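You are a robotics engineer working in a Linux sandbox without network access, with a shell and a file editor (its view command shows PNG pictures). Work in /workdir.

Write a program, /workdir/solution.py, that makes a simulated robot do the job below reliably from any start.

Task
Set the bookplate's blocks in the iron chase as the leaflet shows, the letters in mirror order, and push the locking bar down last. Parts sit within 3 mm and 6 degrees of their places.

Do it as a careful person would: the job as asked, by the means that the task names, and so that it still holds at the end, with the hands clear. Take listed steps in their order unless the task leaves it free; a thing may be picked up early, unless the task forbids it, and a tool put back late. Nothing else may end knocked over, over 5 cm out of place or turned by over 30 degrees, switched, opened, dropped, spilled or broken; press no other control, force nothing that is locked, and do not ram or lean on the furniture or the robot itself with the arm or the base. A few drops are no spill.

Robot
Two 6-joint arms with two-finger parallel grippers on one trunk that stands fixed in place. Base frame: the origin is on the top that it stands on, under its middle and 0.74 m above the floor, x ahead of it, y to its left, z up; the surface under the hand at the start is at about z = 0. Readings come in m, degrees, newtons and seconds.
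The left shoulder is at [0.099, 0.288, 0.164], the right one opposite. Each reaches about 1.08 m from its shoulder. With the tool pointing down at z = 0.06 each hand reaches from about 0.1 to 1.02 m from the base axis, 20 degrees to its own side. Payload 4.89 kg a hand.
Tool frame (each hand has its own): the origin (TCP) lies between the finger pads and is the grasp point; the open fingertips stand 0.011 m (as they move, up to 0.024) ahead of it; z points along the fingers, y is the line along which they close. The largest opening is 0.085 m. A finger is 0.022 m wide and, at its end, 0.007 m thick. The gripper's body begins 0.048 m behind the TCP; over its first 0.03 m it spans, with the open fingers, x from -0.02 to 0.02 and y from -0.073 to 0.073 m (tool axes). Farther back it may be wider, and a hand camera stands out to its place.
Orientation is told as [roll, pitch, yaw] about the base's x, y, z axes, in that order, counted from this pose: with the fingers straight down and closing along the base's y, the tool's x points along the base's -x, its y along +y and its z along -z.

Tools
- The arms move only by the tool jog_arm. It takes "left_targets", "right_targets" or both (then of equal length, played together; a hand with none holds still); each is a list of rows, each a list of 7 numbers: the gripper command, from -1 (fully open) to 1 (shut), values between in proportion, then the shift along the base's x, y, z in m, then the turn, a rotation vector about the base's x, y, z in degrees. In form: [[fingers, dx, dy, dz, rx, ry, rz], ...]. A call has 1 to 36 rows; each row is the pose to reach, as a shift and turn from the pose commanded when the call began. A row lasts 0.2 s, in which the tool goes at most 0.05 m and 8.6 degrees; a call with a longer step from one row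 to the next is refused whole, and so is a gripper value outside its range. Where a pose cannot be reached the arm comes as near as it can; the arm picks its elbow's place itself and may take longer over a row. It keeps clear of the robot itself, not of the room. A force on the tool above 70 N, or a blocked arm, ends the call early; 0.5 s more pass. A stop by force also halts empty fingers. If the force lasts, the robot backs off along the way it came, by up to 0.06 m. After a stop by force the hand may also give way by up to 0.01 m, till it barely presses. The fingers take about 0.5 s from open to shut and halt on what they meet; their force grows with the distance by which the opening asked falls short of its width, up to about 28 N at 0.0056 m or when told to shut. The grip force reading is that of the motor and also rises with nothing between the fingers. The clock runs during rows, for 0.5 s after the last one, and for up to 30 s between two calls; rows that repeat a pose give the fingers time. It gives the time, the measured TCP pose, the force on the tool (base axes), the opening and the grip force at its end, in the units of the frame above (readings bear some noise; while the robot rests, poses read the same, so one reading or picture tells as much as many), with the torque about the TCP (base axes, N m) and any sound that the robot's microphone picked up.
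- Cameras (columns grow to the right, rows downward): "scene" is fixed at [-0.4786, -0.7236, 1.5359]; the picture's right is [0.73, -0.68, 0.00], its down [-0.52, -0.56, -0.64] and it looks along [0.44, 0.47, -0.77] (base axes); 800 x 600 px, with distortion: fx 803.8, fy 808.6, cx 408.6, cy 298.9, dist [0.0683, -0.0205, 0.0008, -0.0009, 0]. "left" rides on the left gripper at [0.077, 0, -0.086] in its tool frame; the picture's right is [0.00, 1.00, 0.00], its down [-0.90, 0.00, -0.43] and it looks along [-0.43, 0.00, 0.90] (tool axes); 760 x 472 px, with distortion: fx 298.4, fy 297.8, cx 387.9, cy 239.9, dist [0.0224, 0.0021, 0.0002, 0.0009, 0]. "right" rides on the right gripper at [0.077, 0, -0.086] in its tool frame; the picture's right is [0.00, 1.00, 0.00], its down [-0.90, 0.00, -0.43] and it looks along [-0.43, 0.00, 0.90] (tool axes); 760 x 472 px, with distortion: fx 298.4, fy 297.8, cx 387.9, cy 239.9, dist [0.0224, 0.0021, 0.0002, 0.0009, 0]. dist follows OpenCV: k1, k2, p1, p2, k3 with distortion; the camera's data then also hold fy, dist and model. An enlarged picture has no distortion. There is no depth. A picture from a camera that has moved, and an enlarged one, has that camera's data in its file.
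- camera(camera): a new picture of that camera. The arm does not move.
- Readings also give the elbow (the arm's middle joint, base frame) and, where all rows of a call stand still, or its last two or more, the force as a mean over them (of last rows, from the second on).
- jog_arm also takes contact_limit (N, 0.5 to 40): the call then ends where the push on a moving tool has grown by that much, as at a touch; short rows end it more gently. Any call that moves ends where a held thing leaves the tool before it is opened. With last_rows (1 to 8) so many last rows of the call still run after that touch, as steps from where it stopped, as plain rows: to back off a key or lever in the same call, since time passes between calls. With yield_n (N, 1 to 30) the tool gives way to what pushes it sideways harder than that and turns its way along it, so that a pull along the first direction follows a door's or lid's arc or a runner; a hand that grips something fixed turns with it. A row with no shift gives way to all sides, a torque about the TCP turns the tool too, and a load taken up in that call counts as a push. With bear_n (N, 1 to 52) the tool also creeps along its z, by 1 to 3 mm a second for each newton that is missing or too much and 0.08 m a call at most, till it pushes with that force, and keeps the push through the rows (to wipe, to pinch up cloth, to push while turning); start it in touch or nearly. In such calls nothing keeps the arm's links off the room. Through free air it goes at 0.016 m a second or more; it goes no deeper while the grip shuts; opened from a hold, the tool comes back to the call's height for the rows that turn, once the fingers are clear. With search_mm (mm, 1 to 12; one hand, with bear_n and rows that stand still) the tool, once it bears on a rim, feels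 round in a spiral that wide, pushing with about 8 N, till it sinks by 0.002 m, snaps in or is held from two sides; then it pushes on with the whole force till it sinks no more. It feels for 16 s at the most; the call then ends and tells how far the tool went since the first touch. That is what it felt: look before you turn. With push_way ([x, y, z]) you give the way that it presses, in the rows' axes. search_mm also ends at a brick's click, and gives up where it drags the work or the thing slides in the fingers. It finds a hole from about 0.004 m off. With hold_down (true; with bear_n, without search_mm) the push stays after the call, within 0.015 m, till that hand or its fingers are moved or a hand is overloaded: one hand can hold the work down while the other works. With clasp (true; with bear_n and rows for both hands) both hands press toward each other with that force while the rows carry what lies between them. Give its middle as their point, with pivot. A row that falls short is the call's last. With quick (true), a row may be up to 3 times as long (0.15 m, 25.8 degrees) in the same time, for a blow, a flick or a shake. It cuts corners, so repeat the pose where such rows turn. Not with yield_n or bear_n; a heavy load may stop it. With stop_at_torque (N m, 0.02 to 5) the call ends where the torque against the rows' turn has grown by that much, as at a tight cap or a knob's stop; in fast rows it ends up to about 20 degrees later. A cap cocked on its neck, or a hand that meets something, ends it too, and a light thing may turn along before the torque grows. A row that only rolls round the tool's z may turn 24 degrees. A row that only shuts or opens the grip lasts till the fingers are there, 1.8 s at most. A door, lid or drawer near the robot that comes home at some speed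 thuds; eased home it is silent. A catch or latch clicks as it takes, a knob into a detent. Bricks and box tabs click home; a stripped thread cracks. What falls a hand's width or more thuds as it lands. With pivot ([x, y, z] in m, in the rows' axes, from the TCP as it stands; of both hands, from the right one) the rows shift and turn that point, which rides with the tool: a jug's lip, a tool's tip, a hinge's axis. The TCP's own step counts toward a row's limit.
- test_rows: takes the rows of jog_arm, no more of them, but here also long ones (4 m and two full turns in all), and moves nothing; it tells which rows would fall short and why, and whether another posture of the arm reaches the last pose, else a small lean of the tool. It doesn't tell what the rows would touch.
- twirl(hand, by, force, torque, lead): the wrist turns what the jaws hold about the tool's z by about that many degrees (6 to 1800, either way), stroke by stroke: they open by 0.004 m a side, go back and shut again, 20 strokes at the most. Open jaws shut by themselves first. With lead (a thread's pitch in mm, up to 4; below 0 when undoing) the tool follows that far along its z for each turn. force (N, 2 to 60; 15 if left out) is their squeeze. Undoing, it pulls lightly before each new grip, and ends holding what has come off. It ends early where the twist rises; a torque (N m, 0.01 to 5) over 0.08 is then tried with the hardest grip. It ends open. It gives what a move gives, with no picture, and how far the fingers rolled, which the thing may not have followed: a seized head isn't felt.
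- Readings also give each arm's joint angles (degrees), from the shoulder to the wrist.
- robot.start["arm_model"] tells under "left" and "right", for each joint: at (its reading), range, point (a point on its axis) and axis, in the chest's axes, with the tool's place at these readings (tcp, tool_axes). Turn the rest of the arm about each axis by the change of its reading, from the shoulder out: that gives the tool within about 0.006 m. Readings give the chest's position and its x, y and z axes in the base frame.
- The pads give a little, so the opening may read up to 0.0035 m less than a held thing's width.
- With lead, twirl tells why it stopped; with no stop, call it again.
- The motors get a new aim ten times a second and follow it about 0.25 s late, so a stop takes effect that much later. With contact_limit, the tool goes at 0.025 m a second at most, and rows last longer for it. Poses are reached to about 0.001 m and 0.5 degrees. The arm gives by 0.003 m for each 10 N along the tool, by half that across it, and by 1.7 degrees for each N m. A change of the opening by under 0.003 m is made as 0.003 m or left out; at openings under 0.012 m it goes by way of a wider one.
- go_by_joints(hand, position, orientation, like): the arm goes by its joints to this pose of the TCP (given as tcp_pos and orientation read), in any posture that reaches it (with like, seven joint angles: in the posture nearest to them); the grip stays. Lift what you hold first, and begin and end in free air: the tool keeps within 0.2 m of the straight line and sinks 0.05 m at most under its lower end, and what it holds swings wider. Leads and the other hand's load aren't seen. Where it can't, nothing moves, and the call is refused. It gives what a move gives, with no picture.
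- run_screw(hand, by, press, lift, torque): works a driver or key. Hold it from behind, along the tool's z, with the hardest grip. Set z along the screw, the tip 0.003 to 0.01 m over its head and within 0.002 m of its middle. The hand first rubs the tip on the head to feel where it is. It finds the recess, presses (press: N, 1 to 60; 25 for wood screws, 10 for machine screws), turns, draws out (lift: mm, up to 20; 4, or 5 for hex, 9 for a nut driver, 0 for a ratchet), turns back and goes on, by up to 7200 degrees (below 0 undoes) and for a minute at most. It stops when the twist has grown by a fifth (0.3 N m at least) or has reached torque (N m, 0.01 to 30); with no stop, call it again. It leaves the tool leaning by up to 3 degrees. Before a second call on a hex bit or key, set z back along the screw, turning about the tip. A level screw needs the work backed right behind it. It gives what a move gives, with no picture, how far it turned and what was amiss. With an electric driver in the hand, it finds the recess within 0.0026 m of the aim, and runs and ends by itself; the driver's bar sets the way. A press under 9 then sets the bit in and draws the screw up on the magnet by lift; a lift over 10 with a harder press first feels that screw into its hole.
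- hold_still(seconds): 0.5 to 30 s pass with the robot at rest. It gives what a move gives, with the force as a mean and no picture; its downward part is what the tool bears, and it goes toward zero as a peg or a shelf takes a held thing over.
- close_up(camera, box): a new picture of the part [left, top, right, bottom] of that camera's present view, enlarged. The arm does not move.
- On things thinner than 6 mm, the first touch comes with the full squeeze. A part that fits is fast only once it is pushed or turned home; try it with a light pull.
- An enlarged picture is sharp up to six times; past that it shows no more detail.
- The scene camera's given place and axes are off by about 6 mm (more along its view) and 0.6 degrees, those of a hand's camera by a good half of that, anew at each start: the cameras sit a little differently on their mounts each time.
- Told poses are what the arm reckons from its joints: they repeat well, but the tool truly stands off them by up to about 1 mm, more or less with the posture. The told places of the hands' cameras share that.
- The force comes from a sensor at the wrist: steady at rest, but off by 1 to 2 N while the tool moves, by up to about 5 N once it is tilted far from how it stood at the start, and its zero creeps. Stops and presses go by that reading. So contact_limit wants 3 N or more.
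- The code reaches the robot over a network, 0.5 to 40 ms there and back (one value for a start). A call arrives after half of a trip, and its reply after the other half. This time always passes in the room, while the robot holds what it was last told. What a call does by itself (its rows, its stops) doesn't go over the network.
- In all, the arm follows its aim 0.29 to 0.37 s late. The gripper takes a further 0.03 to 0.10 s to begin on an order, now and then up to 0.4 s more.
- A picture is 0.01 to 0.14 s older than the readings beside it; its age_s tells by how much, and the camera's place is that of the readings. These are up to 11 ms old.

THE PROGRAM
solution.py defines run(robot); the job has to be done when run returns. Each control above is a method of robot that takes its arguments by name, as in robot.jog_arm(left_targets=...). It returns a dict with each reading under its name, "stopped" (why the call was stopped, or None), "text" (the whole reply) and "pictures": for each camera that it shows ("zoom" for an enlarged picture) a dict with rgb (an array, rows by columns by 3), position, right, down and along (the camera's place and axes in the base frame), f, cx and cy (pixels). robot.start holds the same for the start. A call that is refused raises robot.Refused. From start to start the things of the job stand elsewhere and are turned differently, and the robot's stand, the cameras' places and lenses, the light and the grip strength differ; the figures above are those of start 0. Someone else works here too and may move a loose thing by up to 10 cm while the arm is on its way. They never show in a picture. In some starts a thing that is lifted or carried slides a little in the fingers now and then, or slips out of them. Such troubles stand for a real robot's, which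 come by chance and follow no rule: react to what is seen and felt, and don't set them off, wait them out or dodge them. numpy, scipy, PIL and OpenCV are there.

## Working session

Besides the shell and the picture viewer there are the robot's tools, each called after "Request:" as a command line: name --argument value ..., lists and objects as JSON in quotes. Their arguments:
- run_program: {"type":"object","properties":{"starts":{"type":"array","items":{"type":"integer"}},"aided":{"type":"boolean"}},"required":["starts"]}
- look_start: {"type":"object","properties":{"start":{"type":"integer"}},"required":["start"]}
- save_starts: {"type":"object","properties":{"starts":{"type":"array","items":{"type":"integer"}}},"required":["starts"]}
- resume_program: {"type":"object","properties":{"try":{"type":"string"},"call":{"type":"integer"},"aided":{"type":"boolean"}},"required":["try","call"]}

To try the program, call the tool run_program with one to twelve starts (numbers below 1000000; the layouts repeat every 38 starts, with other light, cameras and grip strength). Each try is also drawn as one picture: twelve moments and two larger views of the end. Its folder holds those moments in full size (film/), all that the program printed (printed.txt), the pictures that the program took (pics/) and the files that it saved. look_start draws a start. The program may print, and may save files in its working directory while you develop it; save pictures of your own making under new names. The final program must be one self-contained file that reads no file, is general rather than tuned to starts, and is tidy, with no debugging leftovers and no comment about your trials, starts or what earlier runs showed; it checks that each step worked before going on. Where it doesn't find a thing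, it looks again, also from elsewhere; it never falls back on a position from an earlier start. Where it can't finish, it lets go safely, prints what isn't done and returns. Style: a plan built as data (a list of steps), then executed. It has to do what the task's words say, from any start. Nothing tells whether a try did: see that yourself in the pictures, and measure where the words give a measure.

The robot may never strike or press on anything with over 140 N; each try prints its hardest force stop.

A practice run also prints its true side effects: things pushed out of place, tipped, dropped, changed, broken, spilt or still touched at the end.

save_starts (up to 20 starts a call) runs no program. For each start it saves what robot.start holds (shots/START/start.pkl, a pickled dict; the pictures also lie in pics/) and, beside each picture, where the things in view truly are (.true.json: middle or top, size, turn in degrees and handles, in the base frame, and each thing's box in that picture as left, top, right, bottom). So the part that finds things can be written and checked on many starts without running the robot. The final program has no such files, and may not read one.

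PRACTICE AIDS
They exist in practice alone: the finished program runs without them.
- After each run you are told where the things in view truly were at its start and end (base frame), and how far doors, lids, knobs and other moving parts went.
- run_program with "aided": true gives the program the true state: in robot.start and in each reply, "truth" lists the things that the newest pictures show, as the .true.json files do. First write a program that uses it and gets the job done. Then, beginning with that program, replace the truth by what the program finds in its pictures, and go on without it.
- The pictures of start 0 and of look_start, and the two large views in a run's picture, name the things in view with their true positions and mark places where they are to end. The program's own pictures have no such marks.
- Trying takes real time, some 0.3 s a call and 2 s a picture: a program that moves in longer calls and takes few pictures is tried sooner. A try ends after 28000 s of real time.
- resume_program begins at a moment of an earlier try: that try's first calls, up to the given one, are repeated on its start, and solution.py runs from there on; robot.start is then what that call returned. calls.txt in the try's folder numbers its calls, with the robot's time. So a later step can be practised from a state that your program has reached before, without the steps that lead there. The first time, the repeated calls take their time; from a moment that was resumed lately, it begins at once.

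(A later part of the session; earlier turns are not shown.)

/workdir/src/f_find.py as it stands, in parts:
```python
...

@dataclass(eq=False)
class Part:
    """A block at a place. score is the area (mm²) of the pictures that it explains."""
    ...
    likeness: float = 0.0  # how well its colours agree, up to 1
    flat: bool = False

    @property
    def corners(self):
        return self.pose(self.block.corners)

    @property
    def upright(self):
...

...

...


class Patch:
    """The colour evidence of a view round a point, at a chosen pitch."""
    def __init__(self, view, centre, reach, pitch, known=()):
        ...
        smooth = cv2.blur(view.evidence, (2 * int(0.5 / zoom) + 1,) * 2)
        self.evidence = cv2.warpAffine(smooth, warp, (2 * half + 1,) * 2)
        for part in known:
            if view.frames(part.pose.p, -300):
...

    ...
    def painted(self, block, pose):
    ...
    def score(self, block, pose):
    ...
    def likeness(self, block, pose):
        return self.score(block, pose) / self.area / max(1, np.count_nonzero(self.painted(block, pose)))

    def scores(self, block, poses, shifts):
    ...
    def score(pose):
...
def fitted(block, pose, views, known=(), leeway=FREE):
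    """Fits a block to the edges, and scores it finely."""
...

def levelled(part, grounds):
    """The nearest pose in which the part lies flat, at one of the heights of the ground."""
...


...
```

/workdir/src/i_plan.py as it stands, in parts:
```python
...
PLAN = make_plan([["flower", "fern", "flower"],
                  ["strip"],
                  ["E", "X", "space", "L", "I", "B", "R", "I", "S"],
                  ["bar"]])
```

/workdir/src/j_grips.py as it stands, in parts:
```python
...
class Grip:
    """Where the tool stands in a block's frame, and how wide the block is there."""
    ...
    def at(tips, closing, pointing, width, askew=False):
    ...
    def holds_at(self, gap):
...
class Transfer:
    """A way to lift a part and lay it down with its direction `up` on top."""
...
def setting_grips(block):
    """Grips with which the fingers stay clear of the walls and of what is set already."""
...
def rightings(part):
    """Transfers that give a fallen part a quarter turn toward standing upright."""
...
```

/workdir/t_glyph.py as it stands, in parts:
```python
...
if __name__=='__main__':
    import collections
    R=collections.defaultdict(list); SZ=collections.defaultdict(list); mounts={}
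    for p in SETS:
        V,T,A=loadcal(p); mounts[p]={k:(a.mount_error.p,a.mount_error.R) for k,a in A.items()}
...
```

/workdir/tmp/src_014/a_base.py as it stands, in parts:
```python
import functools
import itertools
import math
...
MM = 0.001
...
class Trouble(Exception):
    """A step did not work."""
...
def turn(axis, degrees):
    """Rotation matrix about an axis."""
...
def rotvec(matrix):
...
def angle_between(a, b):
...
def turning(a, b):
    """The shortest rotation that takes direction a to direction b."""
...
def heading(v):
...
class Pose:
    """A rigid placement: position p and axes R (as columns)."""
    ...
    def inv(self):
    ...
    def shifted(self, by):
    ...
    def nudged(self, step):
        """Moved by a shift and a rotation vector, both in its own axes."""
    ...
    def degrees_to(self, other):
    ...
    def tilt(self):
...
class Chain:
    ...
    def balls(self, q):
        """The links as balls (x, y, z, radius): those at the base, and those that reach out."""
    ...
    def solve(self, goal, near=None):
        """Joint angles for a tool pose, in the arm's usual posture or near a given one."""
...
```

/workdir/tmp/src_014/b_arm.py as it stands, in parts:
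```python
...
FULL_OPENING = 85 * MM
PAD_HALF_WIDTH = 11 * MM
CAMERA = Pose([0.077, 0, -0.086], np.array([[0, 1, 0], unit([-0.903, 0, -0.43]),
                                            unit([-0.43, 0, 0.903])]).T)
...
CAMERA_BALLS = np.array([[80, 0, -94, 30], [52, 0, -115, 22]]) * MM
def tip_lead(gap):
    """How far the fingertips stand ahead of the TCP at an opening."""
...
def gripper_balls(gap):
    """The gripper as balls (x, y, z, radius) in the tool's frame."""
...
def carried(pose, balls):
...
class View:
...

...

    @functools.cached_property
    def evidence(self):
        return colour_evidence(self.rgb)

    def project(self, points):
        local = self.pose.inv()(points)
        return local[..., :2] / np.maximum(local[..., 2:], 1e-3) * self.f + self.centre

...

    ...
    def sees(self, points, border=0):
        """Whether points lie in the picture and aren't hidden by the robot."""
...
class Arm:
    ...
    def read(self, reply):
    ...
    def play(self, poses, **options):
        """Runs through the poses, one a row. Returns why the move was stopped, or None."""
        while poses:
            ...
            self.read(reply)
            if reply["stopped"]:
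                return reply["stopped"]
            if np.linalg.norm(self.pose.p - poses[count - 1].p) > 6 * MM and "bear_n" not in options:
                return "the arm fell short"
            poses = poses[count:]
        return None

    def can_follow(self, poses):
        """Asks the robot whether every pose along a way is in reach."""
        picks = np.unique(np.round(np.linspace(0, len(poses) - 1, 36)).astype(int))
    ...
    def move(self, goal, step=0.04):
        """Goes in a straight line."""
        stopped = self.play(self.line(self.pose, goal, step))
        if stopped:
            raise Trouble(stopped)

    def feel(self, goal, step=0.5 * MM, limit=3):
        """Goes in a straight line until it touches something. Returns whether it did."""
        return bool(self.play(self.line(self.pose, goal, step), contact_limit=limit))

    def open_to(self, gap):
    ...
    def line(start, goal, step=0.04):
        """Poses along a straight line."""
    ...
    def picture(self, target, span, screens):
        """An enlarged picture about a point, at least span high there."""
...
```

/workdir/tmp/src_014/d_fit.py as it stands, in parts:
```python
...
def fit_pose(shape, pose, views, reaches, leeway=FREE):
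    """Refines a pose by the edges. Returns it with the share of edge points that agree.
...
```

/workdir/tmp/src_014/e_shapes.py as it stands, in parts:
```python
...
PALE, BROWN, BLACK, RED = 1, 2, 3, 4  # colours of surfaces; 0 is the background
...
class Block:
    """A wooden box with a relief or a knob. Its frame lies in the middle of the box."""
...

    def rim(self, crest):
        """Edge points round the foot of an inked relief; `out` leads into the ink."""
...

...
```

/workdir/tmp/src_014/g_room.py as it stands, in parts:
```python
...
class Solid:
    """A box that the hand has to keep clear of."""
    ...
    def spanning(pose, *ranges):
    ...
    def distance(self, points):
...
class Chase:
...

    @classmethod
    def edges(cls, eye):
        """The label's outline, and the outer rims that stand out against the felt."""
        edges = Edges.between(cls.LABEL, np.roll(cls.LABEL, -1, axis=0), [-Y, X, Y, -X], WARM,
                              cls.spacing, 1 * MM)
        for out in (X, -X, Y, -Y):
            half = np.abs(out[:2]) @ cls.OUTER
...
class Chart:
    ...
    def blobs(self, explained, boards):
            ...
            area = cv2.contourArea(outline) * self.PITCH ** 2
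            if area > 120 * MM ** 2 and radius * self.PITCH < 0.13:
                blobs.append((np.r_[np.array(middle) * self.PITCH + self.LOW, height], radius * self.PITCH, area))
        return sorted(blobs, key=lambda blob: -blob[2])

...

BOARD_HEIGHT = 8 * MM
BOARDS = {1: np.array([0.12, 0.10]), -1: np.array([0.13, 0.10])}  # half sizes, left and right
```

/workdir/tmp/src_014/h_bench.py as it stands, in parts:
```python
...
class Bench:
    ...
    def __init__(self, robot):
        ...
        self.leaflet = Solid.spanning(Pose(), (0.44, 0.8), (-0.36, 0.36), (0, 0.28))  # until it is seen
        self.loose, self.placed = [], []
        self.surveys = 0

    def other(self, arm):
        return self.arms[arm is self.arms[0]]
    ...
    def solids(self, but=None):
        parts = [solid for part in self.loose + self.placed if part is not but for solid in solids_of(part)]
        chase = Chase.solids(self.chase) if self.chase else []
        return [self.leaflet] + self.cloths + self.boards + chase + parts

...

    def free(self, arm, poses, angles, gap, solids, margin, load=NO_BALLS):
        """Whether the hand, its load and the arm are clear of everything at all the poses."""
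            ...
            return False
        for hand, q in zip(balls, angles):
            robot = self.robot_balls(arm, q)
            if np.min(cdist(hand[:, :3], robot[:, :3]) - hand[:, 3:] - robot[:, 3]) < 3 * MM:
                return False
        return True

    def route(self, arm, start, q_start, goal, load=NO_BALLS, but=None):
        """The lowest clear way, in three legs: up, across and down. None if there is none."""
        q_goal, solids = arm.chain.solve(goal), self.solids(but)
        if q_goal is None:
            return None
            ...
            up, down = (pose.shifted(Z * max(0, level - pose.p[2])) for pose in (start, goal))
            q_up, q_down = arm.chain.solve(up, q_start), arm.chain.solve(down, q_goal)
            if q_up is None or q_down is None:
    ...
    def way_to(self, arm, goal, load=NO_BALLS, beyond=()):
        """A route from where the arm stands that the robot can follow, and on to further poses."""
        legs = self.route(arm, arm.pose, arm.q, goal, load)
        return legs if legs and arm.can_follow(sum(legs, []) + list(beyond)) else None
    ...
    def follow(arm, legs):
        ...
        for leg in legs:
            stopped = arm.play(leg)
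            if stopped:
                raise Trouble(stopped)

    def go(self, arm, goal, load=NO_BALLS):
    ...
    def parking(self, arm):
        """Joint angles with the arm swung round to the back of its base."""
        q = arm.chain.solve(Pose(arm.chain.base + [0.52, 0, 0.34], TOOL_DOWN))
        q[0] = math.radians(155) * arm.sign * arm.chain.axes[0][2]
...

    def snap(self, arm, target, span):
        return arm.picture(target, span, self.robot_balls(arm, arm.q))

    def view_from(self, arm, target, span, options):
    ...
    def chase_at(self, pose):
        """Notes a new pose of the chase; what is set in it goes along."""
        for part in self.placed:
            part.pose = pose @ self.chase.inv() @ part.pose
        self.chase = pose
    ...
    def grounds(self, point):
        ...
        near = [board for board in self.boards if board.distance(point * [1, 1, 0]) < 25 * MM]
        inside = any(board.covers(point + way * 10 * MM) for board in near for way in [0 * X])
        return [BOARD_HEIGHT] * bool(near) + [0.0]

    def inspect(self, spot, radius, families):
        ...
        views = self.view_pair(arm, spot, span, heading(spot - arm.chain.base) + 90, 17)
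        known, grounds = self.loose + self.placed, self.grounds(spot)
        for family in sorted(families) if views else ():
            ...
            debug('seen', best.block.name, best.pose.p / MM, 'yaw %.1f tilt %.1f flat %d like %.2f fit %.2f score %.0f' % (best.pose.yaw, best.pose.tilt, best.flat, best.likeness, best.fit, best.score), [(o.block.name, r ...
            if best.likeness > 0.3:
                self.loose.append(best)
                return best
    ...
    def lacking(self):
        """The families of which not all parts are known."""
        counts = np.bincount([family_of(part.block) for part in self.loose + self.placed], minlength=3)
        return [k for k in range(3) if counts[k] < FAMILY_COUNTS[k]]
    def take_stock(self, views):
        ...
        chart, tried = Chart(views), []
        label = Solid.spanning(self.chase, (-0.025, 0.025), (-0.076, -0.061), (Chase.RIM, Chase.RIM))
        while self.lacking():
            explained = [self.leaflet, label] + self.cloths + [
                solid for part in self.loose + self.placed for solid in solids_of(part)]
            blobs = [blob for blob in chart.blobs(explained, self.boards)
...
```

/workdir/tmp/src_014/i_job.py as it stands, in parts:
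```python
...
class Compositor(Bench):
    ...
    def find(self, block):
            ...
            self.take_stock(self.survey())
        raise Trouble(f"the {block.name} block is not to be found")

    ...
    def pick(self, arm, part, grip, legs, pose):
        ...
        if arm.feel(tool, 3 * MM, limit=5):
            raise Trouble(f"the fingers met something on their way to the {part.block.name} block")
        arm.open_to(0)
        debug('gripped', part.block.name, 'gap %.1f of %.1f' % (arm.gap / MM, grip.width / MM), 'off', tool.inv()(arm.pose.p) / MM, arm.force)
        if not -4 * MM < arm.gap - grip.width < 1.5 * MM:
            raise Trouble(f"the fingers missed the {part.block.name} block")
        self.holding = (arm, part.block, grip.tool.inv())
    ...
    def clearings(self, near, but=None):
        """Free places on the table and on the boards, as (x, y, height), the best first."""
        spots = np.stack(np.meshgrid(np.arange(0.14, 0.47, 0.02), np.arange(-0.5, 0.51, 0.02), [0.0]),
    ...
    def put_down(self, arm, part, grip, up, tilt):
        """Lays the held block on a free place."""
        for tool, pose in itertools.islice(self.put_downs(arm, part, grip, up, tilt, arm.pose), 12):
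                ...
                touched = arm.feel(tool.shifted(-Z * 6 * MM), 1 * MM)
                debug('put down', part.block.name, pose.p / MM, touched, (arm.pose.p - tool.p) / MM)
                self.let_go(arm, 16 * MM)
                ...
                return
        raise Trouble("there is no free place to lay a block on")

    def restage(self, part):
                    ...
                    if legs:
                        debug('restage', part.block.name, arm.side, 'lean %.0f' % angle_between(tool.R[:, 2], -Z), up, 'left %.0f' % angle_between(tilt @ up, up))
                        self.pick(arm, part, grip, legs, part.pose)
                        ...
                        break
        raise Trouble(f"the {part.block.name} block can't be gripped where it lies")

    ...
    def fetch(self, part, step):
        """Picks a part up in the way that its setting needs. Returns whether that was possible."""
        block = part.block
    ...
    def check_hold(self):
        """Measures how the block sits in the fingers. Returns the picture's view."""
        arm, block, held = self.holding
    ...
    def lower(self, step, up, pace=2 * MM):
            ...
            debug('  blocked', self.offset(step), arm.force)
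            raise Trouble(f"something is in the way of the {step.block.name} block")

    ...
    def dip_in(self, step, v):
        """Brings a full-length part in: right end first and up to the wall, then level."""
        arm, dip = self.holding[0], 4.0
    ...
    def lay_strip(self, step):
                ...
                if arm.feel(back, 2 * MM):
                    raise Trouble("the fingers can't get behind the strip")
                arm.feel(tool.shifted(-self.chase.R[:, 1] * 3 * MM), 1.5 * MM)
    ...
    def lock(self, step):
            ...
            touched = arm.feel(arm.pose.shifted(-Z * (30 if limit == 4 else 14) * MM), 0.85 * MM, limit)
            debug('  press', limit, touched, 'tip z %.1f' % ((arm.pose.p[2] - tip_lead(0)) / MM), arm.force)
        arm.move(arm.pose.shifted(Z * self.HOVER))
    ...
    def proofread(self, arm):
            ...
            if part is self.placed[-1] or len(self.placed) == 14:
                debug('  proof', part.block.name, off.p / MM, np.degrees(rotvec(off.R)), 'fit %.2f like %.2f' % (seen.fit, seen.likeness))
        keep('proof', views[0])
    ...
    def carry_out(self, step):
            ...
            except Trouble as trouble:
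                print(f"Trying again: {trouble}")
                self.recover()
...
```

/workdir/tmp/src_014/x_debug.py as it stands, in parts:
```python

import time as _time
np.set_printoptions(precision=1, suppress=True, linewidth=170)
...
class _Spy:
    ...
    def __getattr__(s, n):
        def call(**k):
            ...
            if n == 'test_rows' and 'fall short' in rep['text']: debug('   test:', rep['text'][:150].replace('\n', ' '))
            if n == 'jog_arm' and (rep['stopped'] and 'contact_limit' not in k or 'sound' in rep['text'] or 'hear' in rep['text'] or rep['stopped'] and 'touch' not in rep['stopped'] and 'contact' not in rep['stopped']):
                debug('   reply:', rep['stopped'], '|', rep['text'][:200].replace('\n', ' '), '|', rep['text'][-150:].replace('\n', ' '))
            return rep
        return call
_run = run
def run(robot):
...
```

```bash
cd /workdir && python3 - <<'E'
def sub(p, *pairs):
    s=open(p).read()
    for a,b in pairs:
        assert s.count(a)==1,(p,a,s.count(a))
        s=s.replace(a,b)
    open(p,'w').write(s)

sub('src/b_arm.py',
('''        """Runs through the poses, one a row. Returns why the move was stopped, or None."""''',
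 '''        """Runs through the poses, one a row. Returns whether a touch ended the move."""'''),
('''            if reply["stopped"]:
                return reply["stopped"]
            if np.linalg.norm(self.pose.p - poses[count - 1].p) > 6 * MM and "bear_n" not in options:
                return "the arm fell short"
            poses = poses[count:]
        return None
''','''            if reply["stopped"]:
                if "contact_limit" in options and "force on the tool changed" in reply["stopped"]:
                    return True
                raise Trouble(reply["stopped"])
            if np.linalg.norm(self.pose.p - poses[count - 1].p) > 6 * MM and not options:
                raise Trouble("the arm fell short")
            poses = poses[count:]
        return False
'''),
('''        stopped = self.play(self.line(self.pose, goal, step))
        if stopped:
            raise Trouble(stopped)
''','''        self.play(self.line(self.pose, goal, step))
'''),
('''        return bool(self.play(self.line(self.pose, goal, step), contact_limit=limit))
''','''        return self.play(self.line(self.pose, goal, step), contact_limit=limit)
'''))

sub('src/e_shapes.py',
('''    def rim(self, crest):''','''    @functools.cached_property
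    def face(self):
        """Its top alone, which is all that shows of it between its neighbours."""
        return Block(self.name, (*self.half[:2] * 2 / MM, 1.2), self.colour, self.crests)

    def rim(self, crest):'''))

sub('src/f_find.py',
('''    flat: bool = False
''','''    flat: bool = False
    snags: int = 0      # how often no grip was found for it
'''),
('''        self.evidence = cv2.warpAffine(smooth, warp, (2 * half + 1,) * 2)
''','''        grid = np.stack(np.meshgrid(*[np.linspace(0, 2 * half, 24)] * 2), -1)
        rays = np.dstack([((grid - warp[:, 2]) / zoom - view.centre) / view.f, np.ones((24, 24))])
        seen = view.sees(view.pose(rays * inverse(centre)[2]))
        self.seen = cv2.resize(np.float32(seen), (2 * half + 1,) * 2) > 0.6
        self.evidence = cv2.warpAffine(smooth, warp, self.seen.shape) * self.seen[..., None]
'''),
('''        return self.score(block, pose) / self.area / max(1, np.count_nonzero(self.painted(block, pose)))
''','''        painted = self.painted(block, pose) > 0
        return self.score(block, pose) / self.area / max(1, 0.3 * painted.sum(), painted[self.seen].sum())
'''))

sub('src/g_room.py',
('''            if area > 120 * MM ** 2 and radius * self.PITCH < 0.13:
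                blobs.append((np.r_[np.array(middle) * self.PITCH + self.LOW, height], radius * self.PITCH, area))
''','''            spot = np.r_[np.array(middle) * self.PITCH + self.LOW, height]
            if area > 120 * MM ** 2 and radius * self.PITCH < 0.13 and WORK_AREA.covers(spot):
                blobs.append((spot, radius * self.PITCH, area))
'''),
('''BOARD_HEIGHT = 8 * MM
''','''WORK_AREA = Solid.spanning(Pose(), (-0.02, 0.6), (-0.56, 0.56), (0, 0.03))
WINDOW = Solid.spanning(Pose(), (0.68, 2), (-2, 2), (0, 2))
BOARD_HEIGHT = 8 * MM
'''))

sub('src/h_bench.py',
('''        self.loose, self.placed = [], []
''','''        self.loose = []   # parts that lie about
        self.placed = {}  # parts that are set, by their steps
'''),
('''    def other(self, arm):''','''    @property
    def parts(self):
        return self.loose + list(self.placed.values())

    def other(self, arm):'''),
('''for part in self.loose + self.placed if part is not but for''','''for part in self.parts if part is not but for'''),
('''        return [self.leaflet] + self.cloths''','''        return [WINDOW, self.leaflet] + self.cloths'''),
('''    def free(self, arm, poses''','''    def elbow_room(self, arm, balls, q):
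        """The least distance of the balls from the robot itself."""
        robot = self.robot_balls(arm, q)
        return np.min(cdist(balls[:, :3], robot[:, :3]) - balls[:, 3:] - robot[:, 3])

    def free(self, arm, poses'''),
('''        for hand, q in zip(balls, angles):
            robot = self.robot_balls(arm, q)
            if np.min(cdist(hand[:, :3], robot[:, :3]) - hand[:, 3:] - robot[:, 3]) < 3 * MM:
                return False
        return True
''','''        return all(self.elbow_room(arm, hand, q) > 3 * MM for hand, q in zip(balls, angles))
'''),
('''    def route(self, arm, start, q_start, goal, load=NO_BALLS, but=None):''','''    def route(self, arm, goal, load):'''),
('''        q_goal, solids = arm.chain.solve(goal), self.solids(but)
''','''        start, q_goal, solids = arm.pose, arm.chain.solve(goal), self.solids() + [WORK_AREA]
'''),
('''arm.chain.solve(up, q_start)''','''arm.chain.solve(up, arm.q)'''),
('''self.route(arm, arm.pose, arm.q, goal, load)''','''self.route(arm, goal, load)'''),
('''            stopped = arm.play(leg)
            if stopped:
                raise Trouble(stopped)
''','''            arm.play(leg)
'''),
('''[0.52, 0, 0.34]''','''[0.46, 0, 0.5]'''),
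('''        for part in self.placed:
''','''        for part in self.placed.values():
'''),
('''        inside = any(board.covers(point + way * 10 * MM) for board in near for way in [0 * X])
''',''),
('''known, grounds = self.loose + self.placed, self.grounds(spot)''','''known, grounds = self.parts, self.grounds(spot)'''),
('''            if best.likeness > 0.3:
''','''            if best.likeness > 0.3 and best.fit > 0.2:
'''),
('''for part in self.loose + self.placed], minlength''','''for part in self.parts], minlength'''),
('''solid for part in self.loose + self.placed for solid''','''solid for part in self.parts for solid'''),
('''    def snap(self, arm, target, span):
        return arm.picture(target, span, self.robot_balls(arm, arm.q))
''','''    def snap(self, arm, target, span, screens=NO_BALLS):
        return arm.picture(target, span, np.r_[self.robot_balls(arm, arm.q), screens])
'''))
sub('src/i_plan.py',('@dataclass\nclass Step','@dataclass(eq=False)\nclass Step'))
E
cat > src/k_handle.py <<'E'


# ----------------------------------------------------------------------------------------------
# Lifting parts and laying them down
# ----------------------------------------------------------------------------------------------

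HOVER = 35 * MM


@dataclass
class Hold:
    """A block in a hand. seat is its pose in the tool's frame."""
    arm: Arm
    block: Block
    grip: Grip
    seat: Pose

    @property
    def pose(self):
        return self.arm.pose @ self.seat

    @property
    def load(self):
        return block_balls(self.block, self.seat)


class Handler(Bench):
    """Finds parts, lifts them and lays them down."""

    def __init__(self, robot):
        super().__init__(robot)
        self.hold = None

    def find(self, block):
        """The part that is the block, or a fallen one that may turn out to be it."""
        family = family_of(block)
        for _ in range(4):
            for part in [part for part in self.loose if not part.score]:
                self.loose.remove(part)
                self.inspect(part.pose.p, part.block.radius, [family_of(part.block)])
            matches = [part for part in self.loose if part.block is block
                       or not part.upright and family_of(part.block) == family]
            if matches:
                return min(matches, key=lambda part: (part.snags, not part.upright, part.block is not block))
            if family not in self.lacking():
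                self.loose = [part for part in self.loose if family_of(part.block) != family]
            self.take_stock(self.survey())
        raise Trouble(f"the {block.name} block is not to be found")

    # -- picking up -----------------------------------------------------------------------------

    def approach(self, arm, tool, width, solids):
        """An opening with which the fingers can come down to a grip, and the joint angles there."""
        if (np.linalg.norm((tool([0, 0, -0.24]) - arm.chain.base)[:2]) < 0.22
                or self.room(carried(tool, np.r_[gripper_balls(width), CAMERA_BALLS]), solids) < 1.5 * MM):
            return None, None
        q, poses = arm.chain.solve(tool), [tool.shifted(Z * up) for up in (0, 10 * MM, 20 * MM)]
        for opening in width + np.array([18, 12, 8]) * MM if q is not None else ():
            if opening < FULL_OPENING and self.free(arm, poses, [q] * 3, opening, solids, 2 * MM):
                return opening, q
        return None, None

    def way_down(self, arm, tool, opening):
        self.use(arm)
        arm.fingers = 1 - 2 * opening / FULL_OPENING
        return self.way_to(arm, tool.shifted(Z * HOVER), beyond=[tool])

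    def confirm(self, arm, part):
        """Looks from just above whether a part still lies as it did."""
        vertical = np.abs(part.up) > 0.5
        leeway = np.r_[np.where(vertical, 0.5 * MM, 5 * MM), np.where(vertical, 10, 1)]
        view = self.snap(arm, part.pose.p, 2.8 * part.block.radius)
        seen = fitted(part.block, part.pose, [view], leeway=leeway)
        off = part.pose.inv() @ seen.pose
        debug('hover', part.block.name, off.p / MM, np.degrees(rotvec(off.R)), 'fit %.2f like %.2f/%.2f' % (seen.fit, seen.likeness, part.likeness))
        if (seen.likeness < 0.5 * part.likeness or seen.fit < 0.15
                or np.linalg.norm((seen.pose.p - part.pose.p)[:2]) > 4 * MM):
            keep('hover_' + part.block.name, view, part.block, seen.pose)
            raise Trouble(f"the {part.block.name} block no longer lies where it did")

    def pick(self, arm, part, grip, legs):
        tool = part.pose @ grip.tool
        self.follow(arm, legs)
        self.loose.remove(part)
        self.confirm(arm, part)
        if arm.feel(tool, 3 * MM, limit=5):
            raise Trouble(f"the fingers met something on their way to the {part.block.name} block")
        arm.open_to(0)
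        debug('gripped', part.block.name, 'gap %.1f of %.1f' % (arm.gap / MM, grip.width / MM), arm.force)
        if not grip.holds_at(arm.gap):
            raise Trouble(f"the fingers missed the {part.block.name} block")
        self.hold = Hold(arm, part.block, grip, grip.tool.inv())
        arm.move(arm.pose.shifted(Z * 20 * MM), 10 * MM)

    # -- laying down ----------------------------------------------------------------------------

    def let_go(self, by):
        arm, self.hold = self.hold.arm, None
        arm.open_to(arm.gap + by)
        arm.move(arm.pose.shifted(Z * HOVER), 15 * MM)

    def clearings(self, near, solids):
        """Free places on the table and on the boards, as (x, y, height), the best first."""
        spots = np.stack(np.meshgrid(np.arange(0.14, 0.47, 0.02), np.arange(-0.5, 0.51, 0.02), [0.0]),
                         -1).reshape(-1, 3)
        edge = np.full(len(spots), 1.0)
        for board in self.boards:
            spots[board.covers(spots), 2] = BOARD_HEIGHT
            beyond = np.abs(board.pose.inv()(spots))[:, :2] - board.half[:2]
            edge = np.minimum(edge, np.abs(beyond.max(axis=1)))
        things = [solid for solid in solids if all(solid is not board for board in self.boards)]
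        space = np.min([solid.distance(spots + Z * 5 * MM) for solid in things], axis=0)
        reach = np.min([np.linalg.norm(spots - arm.chain.base, axis=1) for arm in self.arms], axis=0)
        good = (edge > 25 * MM) & (space > 36 * MM) & (reach > 0.2) & (self.leaflet.distance(spots) > 0.08)
        cost = (np.linalg.norm(spots - near, axis=1) - 6 * np.minimum(space, 0.07)
                - 3 * np.minimum(edge, 0.04) + 0.2 * (reach < 0.29))
        return spots[good][np.argsort(cost[good])]

    def handy(self, part, solids):
        """Whether a part that lay so could be taken up for its next move."""
        grips = setting_grips(part.block) if part.upright else [
            way.grip for way in rightings(part) if 15 < way.cost < 17 or way.cost < 3]
        return any(self.approach(arm, part.pose @ grip.tool, grip.width, solids)[0]
                   for arm in self.arms for grip in grips)

    def landings(self, arm, block, transfer, start, solids):
        """Poses on free places in which a block can be let go."""
        grip, axes = transfer.grip, turning(transfer.up, Z) @ transfer.tilt
        lying = Pose(-Z * (block.corners @ axes[2]).min(), axes)
        hand = np.r_[gripper_balls(grip.width + 16 * MM), gripper_balls(grip.width), CAMERA_BALLS]
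        if self.room(carried(lying @ grip.tool, hand), []) < 2 * MM:
            return
        footprint = lying(block_balls(block, Pose())[:, :3]) * [1, 1, 0]
        halo = footprint + np.sign(footprint) * 10 * MM + Z * 3 * MM
        now = heading((start.R @ (axes @ grip.tool.R).T)[:, 0])
        for spot in self.clearings(start.p * [1, 1, 0], solids)[:160:2]:
            for spin in (0, 45, -45, 90, -90, 135, -135, 180):
                place = Pose(spot, turn(Z, now + spin))
                pose, tool = place @ lying, place @ lying @ grip.tool
                if (np.linalg.norm((tool([0, 0, -0.24]) - arm.chain.base)[:2]) < 0.27
                        or spot[2] > 0 and not any(board.covers(place(footprint * 0.8)).all() for board in self.boards)
                        or self.room(np.c_[place(halo), np.zeros(len(halo))], solids) < 2.5 * MM
                        or self.room(carried(tool, hand), solids) < 2 * MM):
                    continue
                q = arm.chain.solve(tool)
                if (q is not None and self.free(arm, [tool], [q], grip.width, solids, 2 * MM)
                        and self.handy(Part(block, Pose(pose.p, pose.R @ transfer.tilt.T)), solids)):
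                    yield pose

    def put_down(self, transfer):
        """Lays the held block on a free place."""
        arm, block = self.hold.arm, self.hold.block
        for pose in itertools.islice(self.landings(arm, block, transfer, arm.pose, self.solids()), 20):
            tool = pose @ transfer.grip.tool
            legs = self.way_to(arm, tool.shifted(Z * 20 * MM), self.hold.load, beyond=[tool])
            if legs:
                self.follow(arm, legs)
                touched = arm.feel(tool.shifted(-Z * 8 * MM), 1.5 * MM)
                debug('put down', block.name, pose.p / MM, touched, (arm.pose.p - tool.p) / MM)
                self.let_go(16 * MM)
                self.loose.append(Part(block, Pose(pose.p, pose.R @ transfer.tilt.T)))
                return
        raise Trouble("there is no free place to lay a block on")

    def restage(self, part):
        """Stands a part up, or moves it to where it is easier to take. Returns whether it did."""
        solids = self.solids(but=part)
        for kind in (rightings, shifts):
            options = {arm: [] for arm in self.arms_for(part.pose.p)}
            for transfer, (rank, arm) in itertools.product(kind(part), enumerate(options)):
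                tool = part.pose @ transfer.grip.tool
                opening, q = self.approach(arm, tool, transfer.grip.width, solids)
                if opening:
                    tight = max(0, 45 - self.elbow_room(arm, carried(tool, gripper_balls(opening)), q) / MM)
                    cost = transfer.cost + 3 * tight + 15 * rank - (opening - transfer.grip.width) / MM
                    options[arm].append((cost, transfer, tool, opening))
            for arm in sorted(options, key=lambda arm: min([math.inf] + [way[0] for way in options[arm]])):
                for _, transfer, tool, opening in sorted(options[arm], key=lambda way: way[0])[:30]:
                    if next(self.landings(arm, part.block, transfer, tool, solids), None):
                        legs = self.way_down(arm, tool, opening)
                        if legs:
                            debug('restage', kind.__name__, part.block.name, arm.side, 'lean %.0f' % angle_between(tool.R[:, 2], -Z), transfer.up, 'left %.0f' % angle_between(transfer.tilt @ transfer.up, transfer.up), 'askew', transfer.grip.askew)
                            self.pick(arm, part, transfer.grip, legs)
                            self.put_down(transfer)
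                            return True
        return False

    def make_handy(self, part):
        """Restages a part, or else a neighbour that may be in the fingers' way."""
        near = sorted(self.loose, key=lambda other: np.linalg.norm(other.pose.p - part.pose.p))
        for other in near[:3]:
            if (np.linalg.norm(other.pose.p - part.pose.p) < part.block.radius + other.block.radius + 0.05
                    and self.restage(other)):
                return
        part.snags += 1
        raise Trouble(f"the {part.block.name} block can't be gripped where it lies")

    def clear_hands(self):
        """Lays down what is held, and raises the hand."""
        for arm in [arm for arm in self.arms if arm not in self.parked]:
            if self.hold and self.hold.grip.holds_at(arm.gap):
                arm.move(arm.pose.shifted(Z * max(0.01, 0.04 - arm.pose(self.hold.load[:, :3])[:, 2].min())), 10 * MM)
                up = Part(self.hold.block, self.hold.pose).up
                self.put_down(Transfer(0, Grip(self.hold.seat.inv(), arm.gap), up, np.eye(3)))
            else:
                if arm.fingers > 0.99 and arm.gap > 3 * MM:
                    arm.open_to(arm.gap + 8 * MM)
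                arm.move(arm.pose.shifted(Z * max(0.0, 0.09 - arm.pose.p[2])), 15 * MM)
        self.hold = None
E
cat > src/l_job.py <<'E'


# ----------------------------------------------------------------------------------------------
# The job
# ----------------------------------------------------------------------------------------------

class Compositor(Handler):
    """Carries out the plan. Offsets from a block's place are in mm, along the chase's axes."""

    def prepare(self):
        for arm in self.arms:
            arm.move(arm.pose.shifted(Z * max(0.01, 0.34 - arm.pose.p[2])))
        views = self.survey()
        for arm in sorted(self.arms, key=lambda arm: arm in self.parked):
            self.calibrate(arm)
        self.take_stock(views)

    # -- bringing a block to the chase ----------------------------------------------------------

    def fetch(self, part, step):
        """Picks a part up in the way that its setting needs. Returns whether that was possible."""
        block, solids = part.block, self.solids(but=part)
        if block is not step.block or not part.upright or not part.flat and block.colour == BROWN:
            return False
        poses = [part.pose @ Pose(R=turn(Z, half)) for half in ((0, 180) if block.two_way else (0,))]
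        for arm in self.arms_for(part.pose.p):
            ways = []
            for grip in setting_grips(block):
                there = self.chase @ step.place @ grip.tool
                q_there = self.approach(arm, there.shifted(Z * 20 * MM), grip.width, [self.leaflet])[1]
                if q_there is None or abs(q_there[5]) > math.radians(168):
                    continue
                for pose in poses:
                    opening, q = self.approach(arm, pose @ grip.tool, grip.width, solids)
                    if opening:
                        ways.append((abs(q_there[5] - q[5]) - opening / MM / 5, grip, pose, opening))
            for _, grip, pose, opening in sorted(ways, key=lambda way: way[0]):
                legs = self.way_down(arm, pose @ grip.tool, opening)
                if legs:
                    part.pose = pose
                    self.pick(arm, part, grip, legs)
                    return True
        return False

    def tool_for(self, step, u=0.0, v=0.0, up=0.0, dip=0.0):
        """The tool pose with the held block off its place, its right end dipped by some degrees."""
        off = Pose(np.array([u, v, up]) * MM, turn(Y, dip))
        return self.chase @ step.place @ off @ self.hold.seat.inv()

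    def offset(self, step):
        return (self.chase @ step.place).inv()(self.hold.pose.p) / MM

    def carry_over(self, step):
        """Brings the held block near its place, where no other wood shows behind it."""
        hold = self.hold
        wood = [solid for part in self.parts for solid in solids_of(part)] + self.boards + [Chase.label(self.chase)]
        outline = hold.seat(block_balls(hold.block, Pose())[:, :3] * (1 + 3 * MM / hold.block.half))
        outline = outline[outline[:, 0] > -25 * MM]

        def clutter(tool):
            eye = tool(CAMERA.p)
            rays = tool(outline) - eye
            behind = np.array([eye + rays * (z - eye[2]) / rays[:, 2:] for z in (0.004, 0.012, 0.018, 0.025)])
            return np.mean(np.min([solid.distance(behind) for solid in wood], axis=(0, 1)) < 2 * MM)

        offsets = [(-5, -4)] if hold.block.rims else itertools.product(range(-65, 26, 15), range(-64, 0, 10))
        tools = [(300 * clutter(self.tool_for(step, u, v, 34)) + math.hypot(u, v), self.tool_for(step, u, v, 34))
                 for u, v in offsets]
        for _, tool in sorted(tools, key=lambda option: option[0])[:12]:
            legs = self.way_to(hold.arm, tool, hold.load, beyond=[self.tool_for(step)])
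            if legs:
                return self.follow(hold.arm, legs)
        raise Trouble("there is no clear way to the chase")

    def check_hold(self):
        """Measures how the block sits in the fingers."""
        hold, block = self.hold, self.hold.block
        far_end = carried(hold.arm.pose, np.array([[-75, 0, -5, 50]]) * MM)
        view = self.snap(hold.arm, hold.pose.p, 2.6 * block.radius, far_end)
        closing, upward = np.abs(hold.seat.R[1]) > 0.7, np.array([False, False, True])

        def measured(sag, tilt):
            leeway = np.r_[np.where(closing, 0.5 * MM, np.where(upward, sag, 4 * MM)),
                           np.where(closing, tilt, np.where(upward, 3 if block.name == "bar" else 0.7, 0.02))]
            pose = fit_pose(block, hold.pose, [view], np.array([3, 2.5, 2]) * MM, leeway)[0]
            return fitted(block, pose, [view], leeway=leeway)

        firm, slid = measured(0.05 * MM, 0.05), measured(4 * MM, 10)
        seen = slid if block.rims or slid.fit > firm.fit + 0.25 else firm
        for tag, each in (('firm', firm), ('slid', slid)):
            off = hold.pose.inv() @ each.pose
            if each is seen or not block.rims: debug('in hand', tag, '*' * (each is seen), block.name, off.p / MM, np.degrees(rotvec(off.R)), 'fit %.2f like %.2f' % (each.fit, each.likeness))
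        keep('hand_' + block.name, view, block, seen.pose)
        if (seen.fit < 0.4 or seen.likeness < 0.3 or np.linalg.norm(seen.pose.p - hold.pose.p) > 6 * MM
                or seen.pose.degrees_to(hold.pose) > 8):
            raise Trouble(f"the {block.name} block has slid in the fingers")
        hold.seat = hold.arm.pose.inv() @ seen.pose

    # -- setting it -----------------------------------------------------------------------------

    def bump(self, step, way, back, beyond=6):
        """Moves the held block along one of the chase's axes until it touches, and a little back."""
        arm, along = self.hold.arm, self.chase.R @ way
        for _ in range(2):
            touched = arm.feel(arm.pose.shifted(along * (beyond - self.offset(step) @ way) * MM))
            debug('  bump', way, touched, self.offset(step), arm.force)
            if not touched:
                raise Trouble(f"the {step.block.name} block met nothing at its place")
            if self.offset(step) @ way > -2.5:
                break
        if back:
            arm.move(arm.pose.shifted(-along * back * MM))

    def lower(self, step, up, pace=2 * MM):
        """Lowers the held block to a height over the chase's floor."""
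        arm = self.hold.arm
        if arm.feel(arm.pose.shifted(Z * (up - self.offset(step)[2]) * MM), pace):
            debug('  blocked', self.offset(step), arm.force)
            if self.offset(step)[2] > 6:
                raise Trouble(f"something is in the way of the {step.block.name} block")
            arm.move(arm.pose.shifted(Z * 1.5 * MM))

    def slide_in(self, step):
        """Sets a block against its right neighbour and the row before it."""
        self.hold.arm.move(self.tool_for(step, -5, -4, 28))
        if step.way == "close":
            self.lower(step, 15)
            self.bump(step, X, back=0.6)
            self.lower(step, 3, 1 * MM)
        else:
            self.lower(step, 3)
            self.bump(step, X, back=0.15)
        self.bump(step, Y, back=0.15)
        self.bump(step, -Z, back=0)
        self.let_go(8 * MM)

    def dip_in(self, step, v, dip, shy):
        """Brings a full-length part in: right end first and up to the wall, then level."""
        arm, drop = self.hold.arm, step.block.half[0] / MM * math.radians(dip)
        if arm.feel(self.tool_for(step, -shy, v, 14 + drop, dip), 3 * MM):
            raise Trouble(f"something is in the way of the {step.block.name} block")
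        self.lower(step, 5.5 + drop, 1 * MM)
        self.bump(step, X, back=0.4, beyond=shy)
        u, v, up = self.offset(step)
        blocked = arm.play([self.tool_for(step, u + 0.02 * dip * share, v, up - drop * share, dip * (1 - share))
                            for share in np.linspace(0, 1, 12)], contact_limit=4)
        debug('  levelled', blocked, self.offset(step), arm.force)

    def lay_strip(self, step):
        """Lays the strip in with room for the fingers, then pushes it up to the ornaments."""
        arm = self.hold.arm
        arm.move(self.tool_for(step, -8, -15, 28))
        self.dip_in(step, -15, dip=6, shy=8)
        self.lower(step, 3, 1 * MM)
        self.bump(step, -Z, back=0)
        self.let_go(8 * MM)
        arm.fingers, ahead = -0.8, self.chase.R[:, 1]
        tips = step.place.p - Y * (step.block.half[1] + PAD_HALF_WIDTH) - Z * 3.5 * MM
        for closing in (X, -X):
            tool = self.chase @ Grip.at(tips, closing, -Z, 0.9 * FULL_OPENING).tool
            behind = tool.shifted(-ahead * 22 * MM)
            legs = self.way_to(arm, behind.shifted(Z * 32 * MM), beyond=[behind, tool])
            if legs:
                self.follow(arm, legs)
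                if arm.feel(behind, 2 * MM):
                    raise Trouble("the fingers can't get behind the strip")
                arm.feel(tool.shifted(-ahead * 3 * MM), 1.5 * MM)
                touched = arm.feel(tool.shifted(ahead * 4 * MM))
                debug('  pushed', touched, (self.chase.R.T @ (arm.pose.p - tool.p)) / MM, arm.force)
                arm.move(arm.pose.shifted(-ahead * 3 * MM))
                arm.move(arm.pose.shifted(Z * HOVER))
                return

    def lock(self, step):
        """Brings the bar in along the letters and pushes it down by its knob."""
        arm = self.hold.arm
        arm.move(self.tool_for(step, 0, -5, 28))
        self.lower(step, 14)
        self.bump(step, Y, back=0.4)
        self.dip_in(step, self.offset(step)[1], dip=3, shy=4)
        self.bump(step, -Z, back=0)
        self.let_go(16 * MM)
        arm.open_to(0)
        for limit in (4, 10, 20, 40):
            touched = arm.feel(arm.pose.shifted(-Z * (30 if limit == 4 else 14) * MM), 0.85 * MM, limit)
            debug('  press', limit, touched, 'tip z %.1f' % ((arm.pose.p[2] - tip_lead(0)) / MM), arm.force)
        arm.move(arm.pose.shifted(Z * HOVER))

    def insert(self, step):
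        self.carry_over(step)
        if not self.measure_chase([self.snap(self.hold.arm, self.chase.p, 0.5)]):
            raise Trouble("the chase is no longer where it was")
        self.check_hold()
        {"strip": self.lay_strip, "lock": self.lock}.get(step.way, self.slide_in)(step)
        self.placed[step] = Part(step.block, self.chase @ step.place)

    # -- checking -------------------------------------------------------------------------------

    def sits(self, step, views, leeway):
        """Whether a block shows at its place, within leeway (mm)."""
        face = step.block.face
        place = self.chase @ step.place.shifted(Z * (step.block.half[2] - face.half[2]))
        if step.block.rims:
            seen = fitted(face, place, views)
        else:
            patches = [Patch(view, place.p, 1.1 * face.radius, face.radius / 100) for view in views]
            poses = [place.nudged([u, v, 0, 0, 0, 0]) for u in np.arange(-3, 4) * MM for v in np.arange(-3, 4) * MM]
            likeness, pose = max(((np.mean([patch.likeness(face, pose) for patch in patches]), pose)
                                  for pose in poses), key=lambda option: option[0])
            seen = Part(face, pose, likeness=likeness, fit=1)
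        off = place.inv() @ seen.pose
        good = (seen.likeness > 0.3 and seen.fit > 0.3 and np.linalg.norm(off.p[:2]) < leeway * MM
                and abs(off.p[2]) < (leeway + 1) * MM and seen.pose.degrees_to(place) < 2 * leeway)
        if not good or step is list(self.placed)[-1] or len(self.placed) == 14:
            debug('  proof', good, step.block.name, off.p / MM, np.degrees(rotvec(off.R)), 'fit %.2f like %.2f' % (seen.fit, seen.likeness))
        return good

    def proofread(self, arm):
        """Looks at what is set. From the first block that is out of place on, all count as loose."""
        arm.fingers, suspects, views = -1.0, list(self.placed), []
        for azimuth in (0, 90):
            views = self.view_pair(arm, self.chase.p + Z * 0.02, 0.22, self.chase.yaw + azimuth, 14, views)
            if not views or not self.measure_chase(views):
                raise Trouble("the chase is no longer where it was")
            keep('proof', views[-1])
            suspects = [step for step in suspects if not self.sits(step, views[-2:], 3 + 2 * bool(azimuth))]
            if not suspects:
                return
        for step in PLAN[PLAN.index(suspects[0]):]:
            self.placed.pop(step, None)
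        raise Trouble(f"the {suspects[0].block.name} block is not in its place")

    # -- the steps in their order ---------------------------------------------------------------

    def advance(self, step):
        """Sets the step's block, or does one move that brings that nearer."""
        part = self.find(step.block)
        floor = Chase.solids(self.chase)[0]
        strays = [other for other in self.loose if other is not part and floor.covers(other.corners).any()]
        if strays:
            self.make_handy(strays[0])
        elif self.fetch(part, step):
            arm = self.hold.arm
            self.insert(step)
            self.proofread(arm)
        else:
            self.make_handy(part)

    def carry_out(self, plan):
        """Works until all steps are done, or until one has used up its attempts."""
        attempts, upset = collections.Counter(), False
        while todo := [step for step in plan if step not in self.placed]:
            attempts[todo[0]] += 1
            if attempts[todo[0]] > 9:
                return
            try:
                if upset:
                    self.clear_hands()
                    self.take_stock(self.survey())
                upset = False
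                self.advance(todo[0])
            except Trouble as trouble:
                print(f"Trying again: {trouble}")
                upset = True


def run(robot):
    compositor = Compositor(robot)
    try:
        compositor.prepare()
        compositor.carry_out(PLAN)
    except Trouble as trouble:
        print(f"Stopped: {trouble}")
    compositor.clear_hands()
    for arm in compositor.arms:
        compositor.park(arm)
    todo = [step.block.name for step in PLAN if step not in compositor.placed]
    print("Not set: " + ", ".join(todo) if todo else "All blocks are set and the bar is locked.")
E
python3 - <<'E'
def sub(p, *pairs):
    s=open(p).read()
    for a,b in pairs:
        assert s.count(a)==1,(p,a,s.count(a))
        s=s.replace(a,b)
    open(p,'w').write(s)
sub('/workdir/src/a_base.py',('import functools\n','import collections\nimport functools\n'))
sub('/workdir/src/g_room.py',('''    @classmethod
    def solids(cls, pose):''','''    @classmethod
    def label(cls, pose):
        return Solid.spanning(pose, (-0.025, 0.025), (-0.076, -0.061), (cls.RIM, cls.RIM))

    @classmethod
    def solids(cls, pose):'''))
sub('/workdir/src/h_bench.py',('''        label = Solid.spanning(self.chase, (-0.025, 0.025), (-0.076, -0.061), (Chase.RIM, Chase.RIM))
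''',''),('[self.leaflet, label]','[self.leaflet, Chase.label(self.chase)]'))
sub('/workdir/src/x_debug.py',('''            if n == 'jog_arm' and (rep['stopped'] and 'contact_limit' not in k or 'sound' in rep['text'] or 'hear' in rep['text'] or rep['stopped'] and 'touch' not in rep['stopped'] and 'contact' not in rep['stopped']):
                debug('   reply:', rep['stopped'], '|', rep['text'][:200].replace('\\n', ' '), '|', rep['text'][-150:].replace('\\n', ' '))
''','''            if n == 'jog_arm':
                odd = [l for l in rep['text'].split('\\n') if not re.match(r'(time|left_|right_|chest|stopped)', l)]
                if odd or rep['stopped'] and 'force on the tool changed' not in rep['stopped']:
                    debug('   reply:', rep['stopped'], '|', ' '.join(odd)[:300], '|', {k: v for k, v in rep.items() if k.endswith(('tcp_pos', 'gap'))})
'''),('import time as _time','import time as _time, re'))
E
cat > build.sh <<'E'
#!/bin/bash
cd /workdir/src; cat a_base.py b_arm.py d_fit.py e_shapes.py f_find.py g_room.py h_bench.py i_plan.py j_grips.py k_handle.py l_job.py x_debug.py $@ > ../solution.py; cd ..; python3 -c "import solution"
E
./build.sh; python3 -c "
import pickle; st=pickle.load(open('/workdir/shots/0/start.pkl','rb')); print(st['text'][:1500]); print(st.keys())"; python3 -m pyflakes solution.py 2>&1 | head
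```

```text
time: 0.0
left_tcp_pos: [0.5374, 0.4208, 0.31]
left_orientation: [0.0, -0.1, 0.0]
left_wrist_force: [0.0, 0.0, 0.1]
left_torque: [0.0, 0.0, 0.0]
left_finger_gap: 0.0852
left_grip_force: 0.1
left_joint angles: [-16.4, -4.4, 0.0, 99.6, 95.3, 89.9, -16.4]
left_elbow: [0.031, 0.4041, 0.588]
right_tcp_pos: [0.5488, -0.1159, 0.3186]
right_orientation: [0.0, 0.0, 0.0]
right_wrist_force: [0.0, 0.0, 0.1]
right_torque: [0.0, 0.0, 0.0]
right_finger_gap: 0.0852
right_grip_force: 0.0
right_joint angles: [18.4, 9.3, 0.0, 84.1, 93.3, 90.0, 18.4]
right_elbow: [0.1229, -0.3919, 0.583]
chest position: [-0.0, 0.0, 0.164]
chest axes: [[1.0, 0.0, 0.0], [0.0, 1.0, 0.0], [0.0, 0.0, 1.0]]
dict_keys(['stopped', 'text', 'time', 'left_tcp_pos', 'left_orientation', 'left_wrist_force', 'left_torque', 'left_finger_gap', 'left_grip_force', 'left_joint angles', 'left_elbow', 'right_tcp_pos', 'right_orientation', 'right_wrist_force', 'right_torque', 'right_finger_gap', 'right_grip_force', 'right_joint angles', 'right_elbow', 'chest position', 'chest axes', 'pictures', 'arm_model'])
python3.13: No module named pyflakes
```

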